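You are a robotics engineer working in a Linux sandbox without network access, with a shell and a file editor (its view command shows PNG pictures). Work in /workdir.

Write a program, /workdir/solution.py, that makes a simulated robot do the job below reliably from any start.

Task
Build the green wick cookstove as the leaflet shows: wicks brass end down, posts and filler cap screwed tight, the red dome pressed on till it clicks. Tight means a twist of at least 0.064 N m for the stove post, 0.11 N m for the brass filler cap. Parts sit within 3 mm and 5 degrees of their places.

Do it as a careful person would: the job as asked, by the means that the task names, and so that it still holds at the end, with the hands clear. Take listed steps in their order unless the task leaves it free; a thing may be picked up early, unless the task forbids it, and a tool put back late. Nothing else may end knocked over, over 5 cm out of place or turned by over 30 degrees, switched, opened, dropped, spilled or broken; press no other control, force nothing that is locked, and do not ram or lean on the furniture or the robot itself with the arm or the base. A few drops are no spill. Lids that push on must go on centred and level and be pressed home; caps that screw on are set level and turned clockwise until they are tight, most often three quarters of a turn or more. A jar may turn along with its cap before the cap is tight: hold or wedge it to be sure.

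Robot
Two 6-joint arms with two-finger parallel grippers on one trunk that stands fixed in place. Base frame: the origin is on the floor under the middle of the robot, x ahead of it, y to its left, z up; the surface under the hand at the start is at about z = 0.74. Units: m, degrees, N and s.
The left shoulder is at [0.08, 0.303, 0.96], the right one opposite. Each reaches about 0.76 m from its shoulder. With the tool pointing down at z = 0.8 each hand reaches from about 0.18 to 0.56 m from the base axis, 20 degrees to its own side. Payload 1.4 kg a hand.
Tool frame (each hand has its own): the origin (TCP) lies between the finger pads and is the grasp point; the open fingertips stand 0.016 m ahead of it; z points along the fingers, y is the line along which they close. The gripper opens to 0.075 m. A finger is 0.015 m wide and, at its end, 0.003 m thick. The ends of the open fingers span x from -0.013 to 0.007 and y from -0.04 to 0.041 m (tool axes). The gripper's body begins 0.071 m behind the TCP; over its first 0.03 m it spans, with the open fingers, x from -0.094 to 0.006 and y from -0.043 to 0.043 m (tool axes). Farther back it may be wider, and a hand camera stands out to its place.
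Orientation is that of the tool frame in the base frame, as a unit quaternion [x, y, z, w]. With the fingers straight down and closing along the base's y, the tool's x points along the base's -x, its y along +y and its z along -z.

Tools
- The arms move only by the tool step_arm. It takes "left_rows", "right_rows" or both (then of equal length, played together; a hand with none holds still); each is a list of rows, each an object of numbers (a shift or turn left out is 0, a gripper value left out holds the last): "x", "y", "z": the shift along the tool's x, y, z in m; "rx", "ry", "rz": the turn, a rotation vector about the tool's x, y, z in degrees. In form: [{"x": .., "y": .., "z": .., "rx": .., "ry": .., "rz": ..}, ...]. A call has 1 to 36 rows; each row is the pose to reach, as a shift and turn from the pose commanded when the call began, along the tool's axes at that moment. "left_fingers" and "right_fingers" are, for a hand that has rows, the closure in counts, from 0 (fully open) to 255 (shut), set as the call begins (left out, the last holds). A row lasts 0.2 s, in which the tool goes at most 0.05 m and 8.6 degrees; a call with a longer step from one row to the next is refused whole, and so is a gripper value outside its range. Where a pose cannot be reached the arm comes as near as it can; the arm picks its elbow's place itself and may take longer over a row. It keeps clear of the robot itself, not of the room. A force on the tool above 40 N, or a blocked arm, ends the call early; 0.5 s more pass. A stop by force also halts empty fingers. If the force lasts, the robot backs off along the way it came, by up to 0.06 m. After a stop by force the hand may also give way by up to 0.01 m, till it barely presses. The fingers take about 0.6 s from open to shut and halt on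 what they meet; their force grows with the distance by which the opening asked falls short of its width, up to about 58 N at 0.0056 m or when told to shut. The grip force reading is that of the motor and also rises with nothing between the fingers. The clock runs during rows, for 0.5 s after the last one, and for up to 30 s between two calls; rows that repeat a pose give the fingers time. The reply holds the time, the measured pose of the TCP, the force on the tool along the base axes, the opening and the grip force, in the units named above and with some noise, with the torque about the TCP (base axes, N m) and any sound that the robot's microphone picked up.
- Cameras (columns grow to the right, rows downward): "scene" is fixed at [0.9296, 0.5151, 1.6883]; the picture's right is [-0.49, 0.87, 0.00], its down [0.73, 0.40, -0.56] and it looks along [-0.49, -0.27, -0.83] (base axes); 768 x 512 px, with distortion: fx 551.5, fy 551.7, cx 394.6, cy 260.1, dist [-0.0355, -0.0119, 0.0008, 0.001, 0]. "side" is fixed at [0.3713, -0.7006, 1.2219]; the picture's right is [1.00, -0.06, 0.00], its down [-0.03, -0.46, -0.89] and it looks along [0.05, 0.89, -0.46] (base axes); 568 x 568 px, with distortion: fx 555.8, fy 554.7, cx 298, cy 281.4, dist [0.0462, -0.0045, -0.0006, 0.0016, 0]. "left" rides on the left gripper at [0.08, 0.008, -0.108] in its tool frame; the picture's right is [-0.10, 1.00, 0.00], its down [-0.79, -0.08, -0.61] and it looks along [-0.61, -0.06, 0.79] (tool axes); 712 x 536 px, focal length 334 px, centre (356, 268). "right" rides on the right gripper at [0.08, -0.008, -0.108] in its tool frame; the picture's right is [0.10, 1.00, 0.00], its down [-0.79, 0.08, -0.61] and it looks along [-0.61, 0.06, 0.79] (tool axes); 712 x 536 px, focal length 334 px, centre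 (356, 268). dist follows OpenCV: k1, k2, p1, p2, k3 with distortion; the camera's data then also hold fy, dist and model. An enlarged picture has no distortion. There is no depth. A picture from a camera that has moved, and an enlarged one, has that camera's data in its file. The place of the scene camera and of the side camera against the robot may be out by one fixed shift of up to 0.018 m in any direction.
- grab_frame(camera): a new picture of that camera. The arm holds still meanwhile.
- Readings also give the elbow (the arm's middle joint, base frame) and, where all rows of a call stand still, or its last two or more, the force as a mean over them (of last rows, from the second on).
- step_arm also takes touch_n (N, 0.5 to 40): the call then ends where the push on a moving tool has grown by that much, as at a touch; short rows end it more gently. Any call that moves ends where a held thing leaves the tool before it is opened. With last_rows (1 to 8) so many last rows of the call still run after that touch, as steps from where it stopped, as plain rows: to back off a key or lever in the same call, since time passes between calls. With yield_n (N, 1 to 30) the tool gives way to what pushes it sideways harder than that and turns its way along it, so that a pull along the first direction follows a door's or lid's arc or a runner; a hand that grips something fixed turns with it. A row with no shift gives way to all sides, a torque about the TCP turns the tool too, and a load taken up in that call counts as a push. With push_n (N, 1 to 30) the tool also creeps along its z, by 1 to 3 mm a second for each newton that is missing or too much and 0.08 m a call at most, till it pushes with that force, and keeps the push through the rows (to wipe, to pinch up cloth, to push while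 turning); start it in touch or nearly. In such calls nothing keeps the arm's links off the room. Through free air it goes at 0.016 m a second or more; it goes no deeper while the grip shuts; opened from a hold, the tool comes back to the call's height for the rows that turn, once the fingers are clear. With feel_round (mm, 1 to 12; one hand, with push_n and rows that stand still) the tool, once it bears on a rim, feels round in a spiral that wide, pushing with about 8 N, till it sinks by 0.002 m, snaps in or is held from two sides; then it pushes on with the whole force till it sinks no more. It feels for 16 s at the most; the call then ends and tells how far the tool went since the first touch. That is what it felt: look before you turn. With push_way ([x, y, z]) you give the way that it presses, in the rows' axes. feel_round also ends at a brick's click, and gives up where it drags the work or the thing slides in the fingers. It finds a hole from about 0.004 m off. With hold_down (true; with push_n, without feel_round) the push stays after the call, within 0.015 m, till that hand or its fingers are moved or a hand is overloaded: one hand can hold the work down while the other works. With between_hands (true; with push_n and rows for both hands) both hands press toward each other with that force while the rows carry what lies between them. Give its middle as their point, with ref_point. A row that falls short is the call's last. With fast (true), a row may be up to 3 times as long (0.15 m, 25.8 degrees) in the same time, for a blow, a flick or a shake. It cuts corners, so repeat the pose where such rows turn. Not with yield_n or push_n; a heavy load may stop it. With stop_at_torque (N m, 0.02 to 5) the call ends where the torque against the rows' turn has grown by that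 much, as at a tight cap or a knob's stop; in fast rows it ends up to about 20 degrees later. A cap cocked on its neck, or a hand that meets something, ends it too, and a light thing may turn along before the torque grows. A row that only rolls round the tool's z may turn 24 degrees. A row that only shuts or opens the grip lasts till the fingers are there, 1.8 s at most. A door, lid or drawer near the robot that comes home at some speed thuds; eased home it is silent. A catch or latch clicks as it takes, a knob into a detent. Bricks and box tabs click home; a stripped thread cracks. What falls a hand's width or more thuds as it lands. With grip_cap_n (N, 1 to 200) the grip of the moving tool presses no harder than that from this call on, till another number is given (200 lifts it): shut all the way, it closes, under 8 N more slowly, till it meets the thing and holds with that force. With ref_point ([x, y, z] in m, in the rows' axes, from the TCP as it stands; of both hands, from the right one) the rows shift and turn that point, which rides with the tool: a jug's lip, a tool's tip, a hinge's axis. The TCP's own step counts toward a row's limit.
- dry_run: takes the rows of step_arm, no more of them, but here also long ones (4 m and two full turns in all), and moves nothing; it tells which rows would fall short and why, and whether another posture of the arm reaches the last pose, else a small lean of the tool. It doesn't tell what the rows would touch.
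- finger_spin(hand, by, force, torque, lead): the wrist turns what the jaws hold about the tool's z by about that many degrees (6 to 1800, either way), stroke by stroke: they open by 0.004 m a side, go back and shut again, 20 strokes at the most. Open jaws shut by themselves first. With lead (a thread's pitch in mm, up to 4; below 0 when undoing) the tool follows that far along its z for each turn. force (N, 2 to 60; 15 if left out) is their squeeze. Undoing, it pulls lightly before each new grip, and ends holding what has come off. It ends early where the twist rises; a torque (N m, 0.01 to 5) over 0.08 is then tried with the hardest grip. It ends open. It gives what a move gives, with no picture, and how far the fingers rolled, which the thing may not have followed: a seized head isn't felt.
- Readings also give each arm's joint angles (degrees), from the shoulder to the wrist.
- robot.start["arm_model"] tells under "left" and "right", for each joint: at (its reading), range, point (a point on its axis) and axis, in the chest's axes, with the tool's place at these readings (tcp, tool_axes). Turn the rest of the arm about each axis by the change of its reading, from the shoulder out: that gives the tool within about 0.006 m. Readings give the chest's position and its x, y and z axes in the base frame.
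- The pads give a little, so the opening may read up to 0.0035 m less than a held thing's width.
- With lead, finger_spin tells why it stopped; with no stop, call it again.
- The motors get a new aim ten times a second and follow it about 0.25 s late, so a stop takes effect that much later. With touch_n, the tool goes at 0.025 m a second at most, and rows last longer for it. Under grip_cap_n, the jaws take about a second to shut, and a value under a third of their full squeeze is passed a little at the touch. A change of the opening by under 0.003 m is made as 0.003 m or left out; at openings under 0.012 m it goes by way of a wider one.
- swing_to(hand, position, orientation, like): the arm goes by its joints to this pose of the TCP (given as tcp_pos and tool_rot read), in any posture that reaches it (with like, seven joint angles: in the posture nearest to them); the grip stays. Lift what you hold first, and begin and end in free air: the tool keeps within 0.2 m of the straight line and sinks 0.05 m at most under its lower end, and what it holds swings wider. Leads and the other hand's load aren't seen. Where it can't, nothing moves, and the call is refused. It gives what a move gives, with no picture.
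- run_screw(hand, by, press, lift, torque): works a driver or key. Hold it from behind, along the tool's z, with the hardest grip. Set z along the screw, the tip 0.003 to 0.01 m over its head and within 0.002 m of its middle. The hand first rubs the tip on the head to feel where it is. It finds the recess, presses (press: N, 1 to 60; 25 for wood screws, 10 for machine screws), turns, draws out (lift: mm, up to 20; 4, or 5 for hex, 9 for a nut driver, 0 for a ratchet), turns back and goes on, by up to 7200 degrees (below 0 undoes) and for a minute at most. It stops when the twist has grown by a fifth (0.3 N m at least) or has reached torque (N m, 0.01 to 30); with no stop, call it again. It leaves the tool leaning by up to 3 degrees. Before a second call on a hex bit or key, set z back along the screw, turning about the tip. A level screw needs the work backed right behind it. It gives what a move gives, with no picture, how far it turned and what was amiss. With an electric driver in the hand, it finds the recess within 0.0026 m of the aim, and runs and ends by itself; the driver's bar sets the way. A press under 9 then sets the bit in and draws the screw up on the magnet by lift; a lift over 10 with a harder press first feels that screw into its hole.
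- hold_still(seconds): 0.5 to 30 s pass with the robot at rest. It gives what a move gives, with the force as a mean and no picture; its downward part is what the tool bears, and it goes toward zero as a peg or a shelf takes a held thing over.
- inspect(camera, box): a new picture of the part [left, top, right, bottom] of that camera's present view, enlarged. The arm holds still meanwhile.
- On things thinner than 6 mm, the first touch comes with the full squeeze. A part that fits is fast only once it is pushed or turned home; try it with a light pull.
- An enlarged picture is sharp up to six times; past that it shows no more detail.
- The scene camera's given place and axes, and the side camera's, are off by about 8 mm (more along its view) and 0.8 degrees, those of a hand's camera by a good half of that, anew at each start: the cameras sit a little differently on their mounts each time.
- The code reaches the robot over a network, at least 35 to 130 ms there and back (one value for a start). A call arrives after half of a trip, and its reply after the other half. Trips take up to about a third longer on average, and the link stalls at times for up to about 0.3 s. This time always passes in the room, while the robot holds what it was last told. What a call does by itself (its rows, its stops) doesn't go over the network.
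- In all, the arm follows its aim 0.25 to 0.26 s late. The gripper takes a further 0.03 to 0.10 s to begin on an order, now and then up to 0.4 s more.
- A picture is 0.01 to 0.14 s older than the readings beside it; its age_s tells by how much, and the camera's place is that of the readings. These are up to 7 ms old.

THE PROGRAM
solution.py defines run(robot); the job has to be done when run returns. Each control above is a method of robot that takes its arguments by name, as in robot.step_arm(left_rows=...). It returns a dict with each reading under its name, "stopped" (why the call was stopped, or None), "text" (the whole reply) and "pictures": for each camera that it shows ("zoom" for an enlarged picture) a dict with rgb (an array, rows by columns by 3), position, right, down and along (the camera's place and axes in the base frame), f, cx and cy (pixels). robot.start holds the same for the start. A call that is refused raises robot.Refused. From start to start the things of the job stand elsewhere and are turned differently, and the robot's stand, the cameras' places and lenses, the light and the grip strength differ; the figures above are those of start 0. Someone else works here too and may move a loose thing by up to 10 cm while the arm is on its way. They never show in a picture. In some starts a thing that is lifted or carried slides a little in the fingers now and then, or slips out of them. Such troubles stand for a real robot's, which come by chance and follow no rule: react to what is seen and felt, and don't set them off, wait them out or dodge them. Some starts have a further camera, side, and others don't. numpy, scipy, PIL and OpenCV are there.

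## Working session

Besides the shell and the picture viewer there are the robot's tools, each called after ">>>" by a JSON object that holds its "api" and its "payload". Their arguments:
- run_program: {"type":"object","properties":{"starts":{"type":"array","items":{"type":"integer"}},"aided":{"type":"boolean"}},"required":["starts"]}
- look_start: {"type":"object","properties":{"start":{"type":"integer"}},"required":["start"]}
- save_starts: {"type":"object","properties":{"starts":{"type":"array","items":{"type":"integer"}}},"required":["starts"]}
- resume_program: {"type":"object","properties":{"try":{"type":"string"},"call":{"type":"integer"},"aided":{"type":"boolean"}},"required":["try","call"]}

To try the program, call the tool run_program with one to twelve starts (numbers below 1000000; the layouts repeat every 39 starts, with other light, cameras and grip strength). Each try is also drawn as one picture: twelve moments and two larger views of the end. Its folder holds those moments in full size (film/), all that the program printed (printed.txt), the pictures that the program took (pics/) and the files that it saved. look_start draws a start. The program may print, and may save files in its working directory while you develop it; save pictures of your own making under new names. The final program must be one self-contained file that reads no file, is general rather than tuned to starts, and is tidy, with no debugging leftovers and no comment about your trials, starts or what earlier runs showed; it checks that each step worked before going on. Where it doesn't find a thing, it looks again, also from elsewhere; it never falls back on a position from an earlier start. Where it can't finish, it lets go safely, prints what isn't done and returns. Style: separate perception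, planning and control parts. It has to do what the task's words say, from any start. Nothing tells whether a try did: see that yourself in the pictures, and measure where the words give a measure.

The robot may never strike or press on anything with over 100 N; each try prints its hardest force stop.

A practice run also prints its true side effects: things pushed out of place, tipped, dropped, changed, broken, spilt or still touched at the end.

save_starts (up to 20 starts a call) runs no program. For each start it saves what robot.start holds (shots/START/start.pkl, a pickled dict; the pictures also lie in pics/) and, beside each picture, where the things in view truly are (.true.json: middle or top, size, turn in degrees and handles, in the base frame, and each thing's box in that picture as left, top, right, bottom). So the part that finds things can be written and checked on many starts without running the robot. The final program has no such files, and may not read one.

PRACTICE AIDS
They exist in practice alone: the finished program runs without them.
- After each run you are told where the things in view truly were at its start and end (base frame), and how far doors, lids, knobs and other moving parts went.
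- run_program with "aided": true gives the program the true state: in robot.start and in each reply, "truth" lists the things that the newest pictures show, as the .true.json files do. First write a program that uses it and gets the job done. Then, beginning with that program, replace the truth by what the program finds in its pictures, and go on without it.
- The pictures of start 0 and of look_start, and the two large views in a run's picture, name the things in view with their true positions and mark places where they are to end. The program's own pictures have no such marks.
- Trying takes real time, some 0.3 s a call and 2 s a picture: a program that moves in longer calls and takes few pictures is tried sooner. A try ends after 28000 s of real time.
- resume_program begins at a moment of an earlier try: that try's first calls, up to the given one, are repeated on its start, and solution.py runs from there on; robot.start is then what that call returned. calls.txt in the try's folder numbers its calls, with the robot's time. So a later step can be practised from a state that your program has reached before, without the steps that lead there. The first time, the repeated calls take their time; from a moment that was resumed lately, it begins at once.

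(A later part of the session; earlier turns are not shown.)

```bash
cd /workdir && cat src/arm.py src/fitter.py
```

```text
from staging import *


class Trouble(Exception):
    """A step cannot be done as things stand."""


class Arm:
    """Moves one arm. Poses are where the tool truly is, as far as that is known, unless they are called commands."""
    OPEN = 0.075
    STIFFNESS = np.array([300.0, 240.0, 200.0, 35.0, 14.0, 9.0])

    def __init__(self, robot, side, belief):
        self.robot, self.side, self.belief, self.kin = robot, side, belief, Kinematics(side)
        self.mount = self.kin.camera_mount()
        start = Picture(robot.start['pictures'][side]).given @ inv(self.mount)
        hanging = pose(start[:3, 3], tool_axes(0, 0))
        self.command = hanging if np.linalg.norm(offset(start, hanging)) < np.radians(1.5) else start
        self.tool = belief.enrol(Tool(self.kin, self.kin.inverse(start)[0]), np.diag(np.r_[Tool.LASTING, Tool.PASSING] ** 2))
        self.camera = belief.enrol(Frame(self.mount, self.tool), spread(4.5, 0.4))
        self.load = self.grip = self.watching = None
        self.rested = True
        self.take(robot.start)

    def take(self, reply):
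        value = lambda name: reply[f'{self.side}_{name}']
        self.reads(pose(value('tcp_pos'), self.kin.forward(self.kin.from_readings(value('joint angles')))[:3, :3]))
        self.width, self.force, self.torque = value('grip_width'), np.array(value('wrist_force')), np.array(value('ft_torque'))
        self.stopped, self.text = reply.get('stopped'), reply.get('text', '')

    def reads(self, t):
        self.read = t
        self.belief.moved(self.tool, self.kin.inverse(t)[0])

    @property
    def pose(self):
        return self.tool.pose

    def mover(self, width=None, load=None):
        return Mover(self.kin, self.tool.lasting, self.width if width is None else width, load)

    def as_read(self, t):
        """The pose that the readings give when the tool truly is at t."""
        return self.kin.forward(self.kin.inverse(t)[0] - self.tool.error)

    def play(self, commands, opening=None, **options):
        """One call that takes the tool through these commands. Tells whether it ran to its end."""
        steps = [offset(self.command, t) * [1, 1, 1, *np.degrees([1, 1, 1])] for t in commands]
        options[f'{self.side}_rows'] = [dict(zip(('x', 'y', 'z', 'rx', 'ry', 'rz'), map(float, step))) for step in steps]
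        if opening is not None:
            options[f'{self.side}_fingers'] = int(round(255 * (1 - min(opening, self.OPEN) / self.OPEN)))
        self.take(self.robot.step_arm(**options))
        whole = not self.stopped and 'out of reach' not in self.text
        self.rested = len(commands) > 3 and all(np.allclose(t, commands[-1]) for t in commands[-4:])
        self.command = commands[-1] if whole else self.read
        if self.load is not None and not self.holds():
            raise Trouble(f'the {self.load.model.name} slipped out of the fingers')
        return whole

    def holds(self):
        """Whether the fingers stand as far apart as they should in their grip."""
        return max(self.grip.thickness / 2, self.grip.thickness - 0.005) < self.width < self.grip.thickness + 0.0035

    def follow(self, commands, pace=0.046, swing=8.2, rest=0, opening=None, **options):
        """Goes along the commands in rows of at most that many metres and degrees."""
        stops = [self.command] + list(commands)
        steps = [offset(a, b) for a, b in zip(stops, stops[1:])]
        marks = np.cumsum([0] + [max(np.linalg.norm(s[:3]) / pace, np.degrees(np.linalg.norm(s[3:])) / swing, 1e-6) for s in steps])
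        count = int(np.ceil(marks[-1]))
        places = np.interp(marks[-1] * np.arange(1, count + 1) / count, marks, np.arange(len(stops)))
        rows = [blend(stops[k], stops[k + 1], place - k) for place in places for k in [min(int(place), len(steps) - 1)]] + stops[-1:] * rest
        return all(self.play(rows[k:k + 36], opening, **options) for k in range(0, len(rows), 36))

    def go(self, *targets, **options):
        return self.follow([self.as_read(t) for t in targets], **options)

    def shift(self, a, b):
        """The command that moves the joints as they differ between poses a and b."""
        q = [self.kin.inverse(t)[0] for t in (self.command, a, b)]
        return self.kin.forward(q[0] + q[2] - q[1])

    def creep(self, aim, target, pace=0.004, **options):
        """Goes on from the last aim to the target and makes up most of what it fell short by."""
        start = blend(aim, self.pose, 0.65)
        return self.follow([self.shift(start, blend(start, target, share)) for share in (0.25, 0.5, 0.75, 1)], pace, **options)

    def descend(self, drop, *plumbs, pace=0.006):
        """Goes down by drop and meanwhile most of the way to each of the plumbs, which are poses at the present height."""
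        now = self.pose
        stops = [blend(now, plumb, 0.65) for plumb in plumbs]
        return self.follow([self.shift(now, raised(t, -drop * (k + 1) / len(stops))) for k, t in enumerate(stops)], pace)

    def lift(self, height, pace=0.01):
        """Goes straight up by that much, or as far as the arm reaches."""
        return self.creep(self.pose, self.mover().column(self.pose, self.pose[2, 3] + height + 0.003), pace)

    def settle(self, target, point=(0, 0, 0), within=0.5 * MM, tries=8):
        """Works the tool against the joints' friction till that point of it is where the target has it."""
        for _ in range(tries):
            miss = apply(target, point) - apply(self.pose, point)
            if np.hypot(*miss[:2]) < within and abs(miss[2]) < 2 * within:
                return True
            self.play([blend(self.command, self.shift(self.pose, target), 0.8)])
        return False

    def loaded(self, t, point, force):
        """The command under which the tool, held at t, puts that force on a point in the base frame."""
        q = self.kin.inverse(t)[0]
        points, axes, _ = self.kin.frames(q)
        return self.kin.forward(q - self.tool.error + np.degrees(np.cross(axes, point - points) @ force / self.STIFFNESS))

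    def shut(self, grip, harder=1.0):
        """Takes that grip. Tells whether the fingers met what they should."""
        self.grip = grip
        self.play([self.command] * 4, 0.0, grip_cap_n=grip.force * harder)
        return self.holds()

    def open(self, opening):
        self.load = self.grip = None
        self.play([self.command], opening, grip_cap_n=200)

    def picture(self, box=None):
        """The hand camera's picture, or that part of it enlarged. A stretched arm is first given time to come to rest."""
        if not self.rested and self.tool.q[2] < 50:
            self.play([self.command] * 4)
        if box is None:
            picture = Picture(self.robot.grab_frame(camera=self.side)['pictures'][self.side])
        else:
            picture = Picture(self.robot.inspect(camera=self.side, box=[int(v) for v in box])['pictures']['zoom'])
        self.reads(picture.given @ inv(self.mount))
        return picture
from work import *


class Unseen(Trouble):
    """A thing does not show where it should be."""

    def __init__(self, thing):
        super().__init__(f'the {thing.model.name} is not where it should be')
        self.thing = thing


class Fitter:
    """Picks parts up, brings them to their seats and fastens them."""
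    TRIES = 6

    def __init__(self, cell):
        self.cell, self.eyes, self.belief = cell, cell.eyes, cell.belief

    def holder(self, part):
        return next((arm for arm in self.cell.arms if arm.load is part), None)

    def plan(self, part, seat, origin=None):
        """The cost, the arm and the hold that serve best to take a part to the seat, from another seat or from where it stands."""
        origin = origin or Seat(None, part.pose, rise=part.seat.rise / MM if part.seat else 30)
        stations = [(origin.pose, origin.rise), (seat.pose, seat.rise)]
        (cost, poses), arm = min(((self.cell.reach(arm, [part]).carry(GRIPS[part.model], stations), arm) for arm in self.cell.arms),
                                 key=lambda option: option[0][0])
        return cost, arm, inv(origin.pose) @ poses[0] if cost < np.inf else None

    def close_in(self, arm, part, grip, hold):
        """Brings the open fingers round the part, which is measured on the way."""
        above = 0.025 if part.model is TANK else part.model.height - hold[2, 3] + 0.019
        base, expected = part.parent or part, part.pose
        things = [part] if base is part else [base, part]
        hover = lambda height: arm.mover().column(part.pose @ hold, (part.pose @ hold)[2, 3] + height)
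        out, down = np.hypot(*hold[:2, 2]), -hold[2, 2]
        back = np.clip(((hold[2, 3] + above + 0.035) * out - 0.055) / down, 0, 0.1)
        lookouts = [raised((part.pose @ hold), above + 0.035) @ pose(-share * back * np.array([-down, 0, out])) for share in (1, 0.5)]
        self.cell.travel(arm, lookouts + [hover(above + 0.035)], max(grip.opening, 0.05))
        self.belief.loosen(base, leeway(base))
        fits = self.eyes.look([arm], things, widely=[base])
        if not fits[base].good and fits[base].count < 40 and self.cell.face(arm, apply(part.pose, part.model.middle), 0.22):
            fits = self.eyes.look([arm], things, widely=[base])
        if not fits[base].good and (fits[base].count > 40 or not fits[part].good):
            raise Unseen(base)
        if np.linalg.norm((part.pose - expected)[:3, 3]) > 0.015:
            raise Trouble(f'the {part.model.name} has moved')
        aim = hover(above)
        if np.linalg.norm((aim - arm.pose)[:2, 3]) > 0.04:
            self.cell.travel(arm, [hover(above + 0.01), hover(above + 0.03)], grip.opening)
        arm.creep(arm.pose, aim, 0.012, opening=grip.opening, rest=1)
        fit = self.eyes.look([arm], [part])[part]
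        if not fit.good and (fit.count > 25 or not fits[part].good):
            raise Unseen(base if fits[part].good else part)
        target = part.pose @ hold
        for goal in (hover(above - 0.003), blend(hover(above), target, 0.5), target):
            arm.creep(aim, goal, 0.008)
            aim = goal
            if arm.pose[2, 3] > goal[2, 3] + 0.006:
                raise Trouble(f'the fingers do not get round the {part.model.name}')
        arm.settle(target, within=0.8 * MM, tries=4)
        debug('arm', 'at grip', arm, target)

    def seize(self, arm, part, grip, hold):
        self.close_in(arm, part, grip, hold)
        if not arm.shut(grip):
            raise Trouble(f'the fingers missed the {part.model.name}')
        debug('arm', 'gripped', arm, part.pose @ hold)
        self.belief.attach(part, arm.tool)
        arm.load = part

    def pick(self, part, seat):
        """Takes the part out of where it stands, in a way that suits the seat. Returns the arm."""
        cost, arm, hold = self.plan(part, seat)
        if cost == np.inf:
            raise Trouble(f'no arm can take the {part.model.name} to its place')
        debug('PLAN', part.model.name, arm.side, round(cost, 2), round(np.degrees(np.arccos(-hold[2, 2]))), round(bearing((part.pose @ hold)[:3, 1]) - 90))
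        self.seize(arm, part, GRIPS[part.model], hold)
        arm.lift(part.seat.rise if part.seat else 0.03, 0.008)
        self.belief.loosen(part, leeway(part))
        self.eyes.look([arm], [part], widely=[part])
        debug('held', offset(inv(hold), part.local) * U)
        return arm

    def tow(self, thing, tow):
        """Pulls a standing thing over the table, lets go of it and finds it anew."""
        arm = next(arm for arm in self.cell.arms if arm.side == tow.side)
        self.cell.park(self.cell.partner(arm))
        self.seize(arm, thing, tow.grip, tow.hold)
        path = [thing.pose @ inv(tow.poses[0]) @ t @ tow.hold for t in tow.poses[1:]]
        drag = unit(path[-1][:3, 3] - arm.pose[:3, 3]) * (3.5 if thing.model is TANK else 1.0)
        arm.follow([arm.loaded(t, t[:3, 3], drag) for t in path], pace=0.01, swing=4)
        debug('arm', 'towed', arm, path[-1])
        arm.go(arm.pose, rest=1)
        self.belief.reset(thing, standing(thing.pose), None, STANDING)
        arm.open(tow.grip.opening)
        arm.lift(0.05)
        self.cell.find_again(thing)
        debug('TOWED', offset(tow.poses[-1], thing.pose) * U, thing.pose[:2, 3], round(bearing(thing.pose[:3, 0])))

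    def over(self, arm, seat, turn, height):
        """The tool's pose that has its load that high over the seat."""
        return raised(turned(seat.pose, turn) @ inv(arm.load.local), height)

    def sight(self, arm, part, seat, near):
        """Measures the part, what its seat is on and the parts next to it. Returns those that were seen."""
        mouth = apply(seat.pose, seat.depth * UP)
        beside = {SPREADER: INNER, RING: POST}.get(part.model)
        base = [] if seat.parent is None else [seat.parent]
        things = base + [part] + [o for o in self.cell.things(beside) if o.parent is seat.parent]
        points = np.concatenate([outline(part), cube(mouth, 0.04)] + [outline(o) for o in base if not near])
        fits = self.eyes.look(self.cell.onlookers(arm, mouth + 0.02 * UP), things, points, [part] + base)
        return [thing for thing in things if fits[thing].good]

    def line_up(self, arm, seat):
        """Brings the load high over the seat. Returns its turn against the seat."""
        part, expected = arm.load, seat.pose
        cost, t = self.cell.reach(arm, [part]).at(seat.pose, inv(part.local), GRIPS[part.model], seat.rise)
        if cost == np.inf:
            raise Trouble(f'the {part.model.name} cannot be put down as it is held')
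        turn = seat.turn(t @ part.local)
        self.cell.travel(arm, [arm.mover().column(t, t[2, 3] + max(seat.rise, 0.06) + 0.001)])
        for thing in filter(None, (part, seat.parent)):
            self.belief.loosen(thing, leeway(thing))
        seen = self.sight(arm, part, seat, near=False)
        for thing in filter(None, (seat.parent, part)):
            if thing not in seen:
                raise Unseen(thing)
        if np.linalg.norm((seat.pose - expected)[:3, 3]) > 0.015:
            raise Trouble(f'the {seat.parent.model.name} has moved')
        return turn

    def lower(self, arm, seat, turn, drop, wiggle=0.0):
        """Lowers the load by drop and steers it toward the seat's axis, twisting it to and fro by wiggle."""
        height = seat.miss(arm.load.pose)[1]
        turns = [turn + wiggle, turn - wiggle, turn] if wiggle else [turn]
        arm.descend(drop, *(self.over(arm, seat, t, height) for t in turns), pace=0.004 if height < seat.depth + 0.008 else 0.012)
        debug('rel', 'drop %.1f' % (drop * 1e3), arm, seat)

    def sink(self, arm, seat, turn, free):
        """Feels the load into the seat, in small steps at its mouth. Free is the upward force that the arm reads when it meets
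        nothing. Tells whether the load came to rest in the seat."""
        part, stalls, waits = arm.load, 0, 0
        for _ in range(30):
            aside, height, _ = seat.miss(part.pose)
            push = arm.force[2] - free
            if height < seat.rest + (2.2 if push > 2.5 else -2.0) * MM:
                return True
            if push > 2.5:
                stalls += 1
                if stalls > 5:
                    break
                if stalls % 3 == 1:
                    self.belief.loosen(part, leeway(part) / 9)
                    self.sight(arm, part, seat, near=True)
                    if seat.miss(part.pose)[1] < seat.rest + 2.2 * MM:
                        return True
                self.lower(arm, seat, turn, (0.4 if push < 4.5 else 0) * MM, min(12.0, np.degrees(2 * MM / part.model.radius)))
            elif height < seat.depth - 2.5 * MM:
                self.lower(arm, seat, turn, np.clip(height - seat.rest + MM, 1.5 * MM, 0.016))
            else:
                astray = aside > seat.play + 0.6 * MM and 0 < height - seat.depth < 3 * MM and waits < 2
                waits += astray
                self.lower(arm, seat, turn, (0.5 if astray else 2.4) * MM)
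        return part.model in THREADS and seat.miss(part.pose)[1] < (seat.depth + seat.rest) / 2

    def insert(self, arm, seat, turn):
        """Brings the load from over the seat to rest in it."""
        part, near = arm.load, seat.depth + 0.007
        for _ in range(3):
            forces = []
            for height in np.r_[np.arange(near + 0.005, seat.miss(part.pose)[1] - 0.004, 0.03)[::-1], near]:
                self.lower(arm, seat, turn, max(MM, seat.miss(part.pose)[1] - height))
                forces.append(arm.force[2])
            self.belief.loosen(part, leeway(part) / 9)
            if part not in self.sight(arm, part, seat, near=True):
                raise Unseen(part)
            if self.sink(arm, seat, turn, max(forces[-2:])):
                return
            if part.model in THREADS:
                self.lower(arm, seat, turn + 30, 0)
            arm.lift(near + 0.012 - seat.miss(part.pose)[1], 0.005)
            for thing in filter(None, (part, seat.parent)):
                self.belief.loosen(thing, leeway(thing))
            self.sight(arm, part, seat, near=False)
        raise Trouble(f'the {part.model.name} does not go into its place')

    def press(self, arm, seat, turn):
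        """Pushes the load straight down, ever harder, till it clicks."""
        t, foot, clicked = self.over(arm, seat, turn, 0), seat.pose[:3, 3], False
        for force in (9, 15, 21, 27, 33):
            if not clicked:
                arm.follow([arm.loaded(t, foot, -force * UP)], pace=0.004, rest=2)
                debug('rel', 'f%d' % force, arm, seat)
                clicked = any(sound in arm.text for sound in ('snap', 'click'))
        arm.go(t, pace=0.006)
        if not clicked:
            raise Trouble(f'the {arm.load.model.name} does not click')

    def withdraw(self, arm, part):
        """Opens the fingers and lifts them off the part."""
        arm.open(GRIPS[part.model].opening)
        arm.lift(part.pose[2, 3] + part.model.height + 0.035 - arm.pose[2, 3], 0.012)

    def check(self, arm, part, seat, height):
        """Makes sure that the part, which the hand has left, stands in the seat at that height."""
        if seat.parent is not None:
            self.belief.loosen(seat.parent, leeway(seat.parent) / 4)
        seen = part in self.sight(arm, part, seat, near=True)
        if not seen and self.cell.face(arm, apply(part.pose, part.model.middle), 0.25, veer=30):
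            seen = part in self.sight(arm, part, seat, near=False)
        aside, above, tilt = seat.miss(part.pose)
        debug('SEATED', part.model.name, seen, np.array([aside * 1e3, (above - height) * 1e3, tilt]))
        if not seen:
            raise Unseen(part)
        if seat.parent is not None and (aside > 2.7 * MM or abs(above - height) > 2.2 * MM or tilt > 4):
            raise Trouble(f'the {part.model.name} does not sit right')

    def place(self, arm, seat):
        """Puts the load into the seat and lets go of it."""
        part = arm.load
        turn = self.line_up(arm, seat)
        self.insert(arm, seat, turn)
        snaps = part.model is DOME and seat.parent is self.cell.tank
        if snaps:
            self.press(arm, seat, turn)
        height, play = 0 if snaps else seat.rest, seat.play / MM
        self.belief.reset(part, raised(turned(seat.local, seat.turn(part.pose)), height), seat.parent, spread([play, play, 1], [1, 1, 1]))
        part.seat = seat if seat.parent else None
        self.withdraw(arm, part)
        self.check(arm, part, seat, height)

    def recover(self, part, trouble):
        """Brings the hands and the belief into a state from which the part can be tried again."""
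        debug('TROUBLE', trouble)
        for arm in self.cell.arms:
            if arm.load is part and not arm.holds():
                arm.load, trouble = None, Unseen(part)
                self.belief.attach(part, None)
            if arm.load is None and arm.grip is not None:
                arm.open(arm.grip.opening)
            if arm.watching is None:
                arm.lift(0.05)
        if isinstance(trouble, Unseen) and not self.holder(trouble.thing):
            self.cell.find_again(trouble.thing)

    def persist(self, part, action):
        """Does something with the part, and tries again after a trouble."""
        for left in reversed(range(self.TRIES)):
            try:
                return action()
            except Trouble as trouble:
                if not left:
                    raise
                self.recover(part, trouble)

    def move(self, part, seat):
        self.persist(part, lambda: self.place(self.holder(part) or self.pick(part, seat), seat))

    def stroke(self, arm, part, at, start, end, harder):
        """Takes a new grip and turns the part clockwise. Returns the turn that it got to and the twist that it felt there."""
        arm.settle(at(start), within=MM, tries=2)
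        if not arm.shut(GRIPS[part.model], harder):
            raise Trouble(f'the fingers missed the {part.model.name}')
        arc = lambda a, b: [arm.loaded(at(turn), part.pose[:3, 3], -1.5 * UP) for turn in np.linspace(a, b, int(abs(a - b) / 10) + 2)]
        arm.follow(arc(start, end), stop_at_torque=THREADS[part.model][0] + 0.04)
        now = start + np.degrees(rotvec(arm.pose[:3, :3] @ at(start)[:3, :3].T)[2])
        debug('arm', 'turned %.0f' % (start - now), arm, at(now))
        twists = [] if arm.stopped else [arm.torque[2]]
        while now > end + 4 and len(twists) < 3:
            arm.follow(arc(now, now - 6)[1:], swing=3.5)
            now, twists = now - 6, twists + [arm.torque[2]]
        debug('twists', np.array(twists))
        return now, np.mean(twists or 0)

    def tighten(self, part, seat):
        """Screws a part that rests on its thread down till it is home and two strokes running find it tight."""
        grip, (tight, usual) = GRIPS[part.model], THREADS[part.model]
        (_, hold, start, end), arm = min(((self.cell.reach(arm, [part]).twist(part.pose, grip), arm) for arm in self.cell.arms),
                                         key=lambda option: option[0][0])
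        debug('TWIST', part.model.name, arm.side, round(np.degrees(np.arccos(-hold[2, 2]))), hold[2, 3], start - end)
        if start - end < 25:
            raise Trouble(f'no arm can turn the {part.model.name}')
        spin, now, total, running = seat.turn(part.pose), (start + end) / 2, 0, 0
        at = lambda turn: raised(turned(seat.pose, spin + turn), seat.rest / 2) @ hold
        self.cell.park(self.cell.partner(arm))
        self.close_in(arm, part, grip, inv(part.pose) @ at(now))
        while running < 2:
            if total > 2 * usual:
                raise Trouble(f'the {part.model.name} does not get tight')
            begin = min(start, now + 50) if running else start
            arm.go(*map(at, np.linspace(now, begin, 12)))
            now, twist = self.stroke(arm, part, at, begin, max(end, begin - 50) if running else end, max(1, total / usual - 0.2))
            arm.open(grip.opening)
            self.belief.loosen(seat.parent, leeway(seat.parent) / 16)
            self.belief.loosen(part, spread([0, 0, 0.5], 0))
            self.eyes.look([arm], [seat.parent, part])
            total, running = total + max(begin - now, 30), running + 1 if twist > tight + 0.025 else 0
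            debug('screwed', round(total), np.array(seat.miss(part.pose)) * [1e3, 1e3, 1])
        arm.go(*map(at, np.linspace(now, (start + end) / 2, 8)))
        self.withdraw(arm, part)
        self.check(arm, part, seat, 0)

    def fit(self, part, seat):
        """Puts the part in its seat for good."""
        self.move(part, seat)
        if part.model in THREADS:
            self.persist(part, lambda: self.tighten(part, seat))
```

```bash
cd /workdir && cat src/planning.py src/staging.py
```

```text
from room import *


def turned(t, degrees):
    """The pose turned about its own upright axis."""
    return t @ pose(axes=rot_z(degrees))


def standing(t):
    """The pose set upright on the table."""
    return pose([t[0, 3], t[1, 3], TABLE], rot_z(bearing(t[:3, 0])))


class Grip:
    """How a part is taken (mm, N). Each spot is a point of the part that comes to lie at the pad's point, and the fingers'
    heading there. The part looks the same after any of the turns."""

    def __init__(self, spots, thickness, opening, force, pad=(0, 0, 0), turns=range(0, 360, 10)):
        self.spots, self.force, self.turns = spots, force, turns
        self.thickness, self.opening, self.pad = thickness * MM, opening * MM, np.array(pad) * MM

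    def holds(self, lean):
        """The tool's poses in the part's axes."""
        return [pose(np.array(point) * MM - axes @ self.pad, axes) for *point, heading in self.spots for axes in [tool_axes(heading, lean)]]


TIP, PAD, EDGE, CORNER = (1.5, 0, 10), (0, 0, 6), (5, 0, 6), (5, 0, 14)
GRIPS = {DOME: Grip([(0, 0, 11.5, 0)], 21, 34, 58, TIP),
         CAP: Grip([(0, 0, 11.5, 0)], 28.2, 37, 30, TIP),
         WICK: Grip([(0, 0, 62, 0)], 7.8, 20, 15, PAD),
         INNER: Grip([(0, 0, 57, 0)], 57.4, 70, 20, PAD),
         SPREADER: Grip([(0, 0, 21.5, 0)], 13.8, 28, 25, TIP),
         OUTER: Grip([(0, side * 46, 75, 0) for side in (1, -1)], 2.5, 14, 40, EDGE),
         POST: Grip([(0, 0, height, 0) for height in (100, 125)], 14, 26, 50),
         SHIELD: Grip([(0, side * 59.2, 90, 0) for side in (1, -1)], 2.5, 14, 40, EDGE),
         RING: Grip([(*polar(54, FINS[0]), 15, FINS[0] + way) for way in (0, 180)], 4.6, 22, 58, TIP, (0, 120, 240))}
# The spots by which heavy or far things are towed over the table.
HITCHES = {TANK: [Grip([(*at, 60.8, heading) for heading in range(0, 360, 15)], thickness, thickness + 14, 58, CORNER)
                  for at, thickness in [(NECK, 20.4), (PEG, 11.7)] + [(stud, 4.9) for stud in STUDS]],
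           RING: [Grip([(*polar(94, fin), 15, fin + way)], 4.6, 26, 58, CORNER) for fin in FINS for way in (0, 156, 168, 180, 192, 204)]}


class Seat:
    """A place for a part's foot, on a thing or on the table. Counted from there (mm), the part comes to rest at the height rest,
    meets the seat's mouth at the height depth and is free to go sideways at the height rise. It has that much play."""

    def __init__(self, parent, local, rest=0.0, depth=0.0, rise=30.0, play=2.0):
        self.parent, self.local = parent, local
        self.rest, self.depth, self.rise, self.play = np.array([rest, depth, rise, play]) * MM

    @property
    def pose(self):
        return self.local if self.parent is None else self.parent.pose @ self.local

    def turn(self, t):
        """How far a part at pose t is turned against the seat."""
        return bearing((inv(self.pose) @ t)[:3, 0])

    def miss(self, t):
        """How far a part at pose t is off the axis and above the seat (m), and how much it tilts (degrees)."""
        d = inv(self.pose) @ t
        return np.hypot(*d[:2, 3]), d[2, 3], np.degrees(np.arccos(min(1.0, d[2, 2])))


# For each part in the leaflet's order: its places on the tank, their height, and rest, depth, rise and play of its seats.
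ASSEMBLY = {DOME: ([PEG], 55.3, (3.0, 9, 26, 0.3)),
            CAP: ([NECK], 55.5, (4.0, 11.7, 30, 0.3)),
            WICK: (TUBES, 55, (0, 46, 66, 0.3)),
            INNER: ([(0, 0)], 95, (0, 30, 48, 1.5)),
            SPREADER: ([(0, 0)], 152, (0, 8, 26, 1.5)),
            OUTER: ([(0, 0)], 95, (0, 30, 98, 1.5)),
            POST: (STUDS, 55.3, (2.6, 11.7, 31, 0.3)),
            SHIELD: ([(0, 0)], 95, (0, 6, 128, 1.0)),
            RING: ([(0, 0)], 197.3, (0, 14, 32, 1.0))}
# For the parts that are screwed on: the twist that counts as tight (N m) and about how far they turn till then (degrees).
THREADS = {CAP: (0.11, 750), POST: (0.064, 1100)}


def seats_on(tank, model):
    places, height, measures = ASSEMBLY[model]
    return [Seat(tank, pose(np.r_[at, height] * MM), *measures) for at in places]


class Reach:
    """Judges where one arm can hold things, among what stands in the room. Costs are infinite for what cannot be done."""
    BEST_LEAN = 17

    def __init__(self, kin, error, room):
        self.kin, self.error, self.room = kin, error, room

    def strain(self, t, rise):
        """The cost of the arm's posture at t and that much above it."""
        mover = Mover(self.kin, self.error, 0)
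        slack = min(mover.stretch(t), mover.stretch(raised(t, rise)))
        if slack < 0.003:
            return np.inf
        q = self.kin.inverse(t)[0]
        return (0.012 / slack) ** 2 / 4 + (q[5] / 55) ** 2 + (q[4] / 40) ** 2

    def crowding(self, t, rise, opening):
        """The cost of what stands near the hand at t and on its way up from there, and of what blocks its camera's view."""
        mover = Mover(self.kin, self.error, opening)
        if mover.clearance(self.room, t) < 0.5 * MM:
            return np.inf
        least = min(mover.clearance(self.room, raised(t, h)) for h in np.arange(0.005, rise + 0.02, 0.02))
        sightline = np.c_[np.linspace(apply(t, CAMERA) + 0.015 * UP, t[:3, 3], 12)[:-3], np.zeros(9)]
        return np.inf if least < 1.5 * MM else (4 * MM / least) ** 2 + 1.5 * (self.room.clearance(sightline) < 0.004)

    def best(self, poses, rise, opening):
        """The least cost among the poses, and that pose."""
        best = np.inf, None
        for strain, t in sorted(((self.strain(t, rise), t) for t in poses), key=lambda option: option[0]):
            if strain >= best[0]:
                break
            best = min(best, (strain + self.crowding(t, rise, opening), t), key=lambda option: option[0])
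        return best

    def at(self, part, hold, grip, rise):
        """The least cost of having that hold on a part at that pose, and the tool's pose."""
        return self.best([turned(part, turn) @ hold for turn in grip.turns], rise, grip.opening)

    def carry(self, grip, stations):
        """The cheapest hold that serves at all stations (a part's pose and the rise from it): the cost and the tool's poses."""
        best = np.inf, None
        for lean in sorted(range(0, 80, 4), key=lambda lean: abs(lean - self.BEST_LEAN)):
            for hold in grip.holds(lean):
                cost, poses = ((lean - self.BEST_LEAN) / 18) ** 2, []
                for part, rise in stations:
                    more, t = self.at(part, hold, grip, rise) if cost < best[0] else (np.inf, None)
                    cost, poses = cost + more, poses + [t]
                best = min(best, (cost, poses), key=lambda option: option[0])
        return best

    def grasps(self, part, grip):
        """The holds that can be had on a thing as it stands, each with its cost."""
        options = [(((lean - self.BEST_LEAN) / 18) ** 2 + self.strain(part @ hold, 0.03), hold) for lean in range(11, 72, 4) for hold in grip.holds(lean)]
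        return [(cost, hold) for strain, hold in options if strain < np.inf
                for cost in [strain + self.crowding(part @ hold, 0.03, grip.opening) / 4] if cost < np.inf]

    def stroke(self, part, hold, opening, most=120):
        """The widest turn about a standing part's axis that the hold allows: the turns at its start and at its clockwise end."""
        turns = np.arange(-120, 121, 5) + wrap(bearing(part[:3, 3] - self.kin.base) + 90 - bearing((part @ hold)[:3, 1]))
        free = [self.strain(t, 0.005) < 5 and self.crowding(t, 0, opening) < 2 for turn in turns for t in [turned(part, turn) @ hold]]
        runs = [list(run) for ok, run in itertools.groupby(range(len(turns)), free.__getitem__) if ok]
        run = turns[max(runs, key=len)] if runs else turns[:1]
        spare = max(0, run[-1] - run[0] - most) / 2
        return run[-1] - spare, run[0] + spare

    def twist(self, part, grip):
        """The best hold for screwing a standing part: its cost, the hold, and the turns at the start and the end of a stroke."""
        options = [(1.8 * lean + end - start, hold, start, end) for lean in range(14, 56, 5) for hold in grip.holds(lean)
                   for start, end in [self.stroke(part, hold, grip.opening)]]
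        return min(options, key=lambda option: option[0] + 1e3 * (option[2] - option[3] < 20))
from planning import *

SHOULDERS = np.array([Kinematics(side).base[:2] for side in ('left', 'right')])


def lean_for(points, height, spare=0.015):
    """How far each of the two hands must lean to get over these points (x, y) at that height above the table, with stretch to spare."""
    kin, leans = Kinematics('left'), np.arange(0, 73, 4)
    out, _, down = np.array([tool_axes(0, lean) @ [kin.CRANK, 0, kin.WRIST + kin.HAND] for lean in leans]).T
    span = kin.UPPER + np.hypot(kin.FORE, kin.FORE_SIDE) - spare
    reach = kin.SHOULDER + out + np.sqrt(span ** 2 - (TABLE + height - down - kin.base[2]) ** 2)
    distance = np.linalg.norm(np.reshape(points, (-1, 2)) - SHOULDERS[:, None], axis=2)
    return np.interp(distance, reach, leans) + 300 * np.maximum(distance - reach[-1], 0)


def awkwardness(lean):
    return (np.maximum(lean - Reach.BEST_LEAN, 0) / 18) ** 2


def grip_height(model):
    return GRIPS[model].spots[0][2] * MM


def floor_balls(points, radius):
    return np.c_[points, np.full(len(points), TABLE + MM), np.full(len(points), radius)]


def spoke(at, turns):
    """The point at (mm) of a thing, counted from its middle, when the thing has these turns."""
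    return polar(np.hypot(*at) * MM, bearing(at) + turns).T


class Tow:
    """A pull on a standing thing: the grip, the thing's poses on the way and the small parts that it would run over."""

    def __init__(self, grip, poses, swept):
        self.grip, self.poses, self.swept = grip, poses, swept
        self.side = self.hold = None


class Layout:
    """Plans how to bring things to where the arms reach them well, on the stretch of table on which they were found."""
    SMALL = (DOME, CAP, SPREADER)
    DRAG_RADIUS = 0.075
    WAYS, LENGTHS = np.arange(0, 360, 10), np.arange(0, 0.301, 0.01)

    def __init__(self, things):
        self.things = things
        points = np.concatenate([outline(thing)[:, :2] for thing in things])
        self.edges = ConvexHull(np.r_[points, np.c_[np.full(len(points), points[:, 0].min()), points[:, 1]]]).equations
        self.grid = np.array(list(itertools.product(*(np.arange(low, high, 0.02) for low, high in zip(points.min(axis=0), points.max(axis=0))))))

    def inset(self, points):
        """How far the points lie inside the known table."""
        return -(points @ self.edges[:, :2].T + self.edges[:, 2]).max(axis=1)

    def bulks(self, apart):
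        return np.concatenate([TRUNK] + [bulks_at(o.model, o.pose) for o in self.things if not any(map(o.rides_on, apart))])

    def tank_effort(self, middles, turns):
        """How awkward the whole job is with the tank at these places."""
        total = 3 * (np.maximum(0.11 - self.inset(middles), 0) / 0.05) ** 2 + (np.maximum(0.42 - middles[:, 0], 0) / 0.02) ** 2
        total += (np.maximum(0.02 - self.inset(middles + spoke(PEG, turns)), 0) / 0.01) ** 2
        for model, (places, height, (_, _, rise, _)) in ASSEMBLY.items():
            part = next(o for o in self.things if o.model is model)
            taking = awkwardness(lean_for(part.pose[:2, 3], grip_height(model) + 0.05)) * (model not in self.SMALL)
            for at in places:
                points, level = middles + spoke(at, turns), height * MM + grip_height(model)
                behind = 0
                if model in (DOME, CAP):
                    rays = points - SHOULDERS[:, None]
                    behind = 40 * ramp(np.sum(rays * (points - middles), axis=2) / np.linalg.norm(rays, axis=2), 0.035, 0.09)
                putting = awkwardness(lean_for(points, level + rise * MM) + behind * (model is DOME) / 4)
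                cost = np.minimum(np.maximum(taking, putting), putting + 2).min(axis=0)
                if model in THREADS:
                    cost += awkwardness(lean_for(points, level, 0.04) + behind).min(axis=0)
                total += cost / np.sqrt(len(places))
        return total

    def ring_effort(self, middles, turns):
        return 3 * awkwardness(lean_for(middles, grip_height(RING), 0.05)).min(axis=0) + (np.maximum(0.1 - self.inset(middles), 0) / 0.02) ** 2

    def trails(self, thing, at):
        """The middles and turns that a thing takes as its point at is pulled each way over each length. It follows like a trailer."""
        radius, turn = np.hypot(*at) * MM, bearing(thing.pose[:3, 0])
        skew = wrap(bearing(at) + turn - self.WAYS)[:, None]
        fading = np.exp(-self.LENGTHS * radius / (radius ** 2 + self.DRAG_RADIUS ** 2))
        turns = (turn - skew + 2 * np.degrees(np.arctan(np.tan(np.radians(skew) / 2) * fading))).ravel()
        pulled = (polar(1, self.WAYS).T[:, None] * self.LENGTHS[:, None]).reshape(-1, 2)
        return thing.pose[:2, 3] + spoke(at, turn) + pulled - spoke(at, turns), turns, np.repeat(np.abs(skew) < 125, len(self.LENGTHS))

    def offers(self, thing, grip, effort):
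        """The tows by one grip that leave the thing better placed, each with its cost."""
        middles, turns, steady = self.trails(thing, grip.spots[0][:2])
        shape = len(self.WAYS), len(self.LENGTHS)
        balls = floor_balls(middles, thing.model.bulks[0, 5] + 0.015 * (thing.model is RING))
        ever = lambda flags: np.logical_or.accumulate(flags.reshape(shape), axis=1).ravel()
        small = [o for o in self.things if o.model in self.SMALL and o.parent is None]
        bulks = self.bulks([thing] + small)
        gap = gaps(bulks, balls)
        if thing.model is TANK:
            gap = np.minimum(gap, gaps(bulks, floor_balls(middles + spoke(KNOB, turns), 0.014) + [0, 0, 0.07, 0]))
        allowed = steady & ~ever(gap < np.minimum(0.012, gap[0] - 0.002 + 0.15 * np.tile(self.LENGTHS, shape[0]))) & (self.inset(middles) > 0.06)
        swept = {o: ever(gaps(bulks_at(o.model, o.pose), balls) < 0.02) for o in small}
        cost = effort(middles, turns)
        cost += 0.3 * sum(swept.values()) + 0.002 * np.abs(turns - turns[0]) - cost[0]
        for k in np.flatnonzero(allowed & (cost < -0.6)):
            steps = np.r_[k - k % shape[1]:k:3, k]
            yield cost[k], lambda k=k, steps=steps: Tow(grip, [pose([*middles[i], TABLE], rot_z(turns[i])) for i in steps], [o for o in small if swept[o][k]])

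    def tow(self, thing, reaches):
        """The tow that helps most, with the arm's side and its hold, or None. Reaches tells each side's reach without some things."""
        effort = self.tank_effort if thing.model is TANK else self.ring_effort
        small = [o for o in self.things if o.model in self.SMALL]
        options = []
        for grip in HITCHES[thing.model]:
            holds = sorted(((cost, side, hold) for side, reach in reaches(small).items() for cost, hold in reach.grasps(thing.pose, grip)), key=lambda option: option[0])
            options += [(cost + 0.2 * holds[0][0], make, holds) for cost, make in self.offers(thing, grip, effort) if holds]
        for _, make, holds in sorted(options, key=lambda option: option[0])[:400]:
            tow = make()
            around = reaches([thing] + tow.swept)
            rated = ((cost + around[side].strain(tow.poses[-1] @ hold, 0.03), side, hold) for cost, side, hold in holds)
            for cost, side, hold in sorted(rated, key=lambda option: option[0])[:6]:
                if cost < holds[0][0] + 3 and all(around[side].strain(t @ hold, 0) + around[side].crowding(t @ hold, 0.03, tow.grip.opening) < np.inf for t in tow.poses):
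                    tow.side, tow.hold = side, hold
                    return tow
        return None

    def spots(self, part, goal, rise, trail=()):
        """Free places on the table for a part, off the tank's trail, best first for bringing it there and later on to the goal."""
        model, grid = part.model, self.grid
        level = grip_height(model)
        gap = gaps(np.concatenate([self.bulks([part])] + [bulks_at(TANK, t) for t in trail]), floor_balls(grid, model.radius))
        here, there = (awkwardness(lean_for(points, level + 0.04)) for points in (part.pose[:2, 3], grid))
        last = awkwardness(lean_for(goal[:2, 3], goal[2, 3] - TABLE + level + rise))
        cost = np.maximum(here, there).min(axis=0) + np.maximum(there, last).min(axis=0) + (0.025 / np.maximum(gap, MM)) ** 2
        cost += np.linalg.norm(grid - part.pose[:2, 3], axis=1) + 30 * np.maximum(0.36 - grid[:, 0], 0)
        free = np.flatnonzero((gap > 0.02) & (self.inset(grid) > model.radius + 0.005))
        return [Seat(None, pose([*grid[k], TABLE])) for k in free[np.argsort(cost[free])][:24:3]]
```

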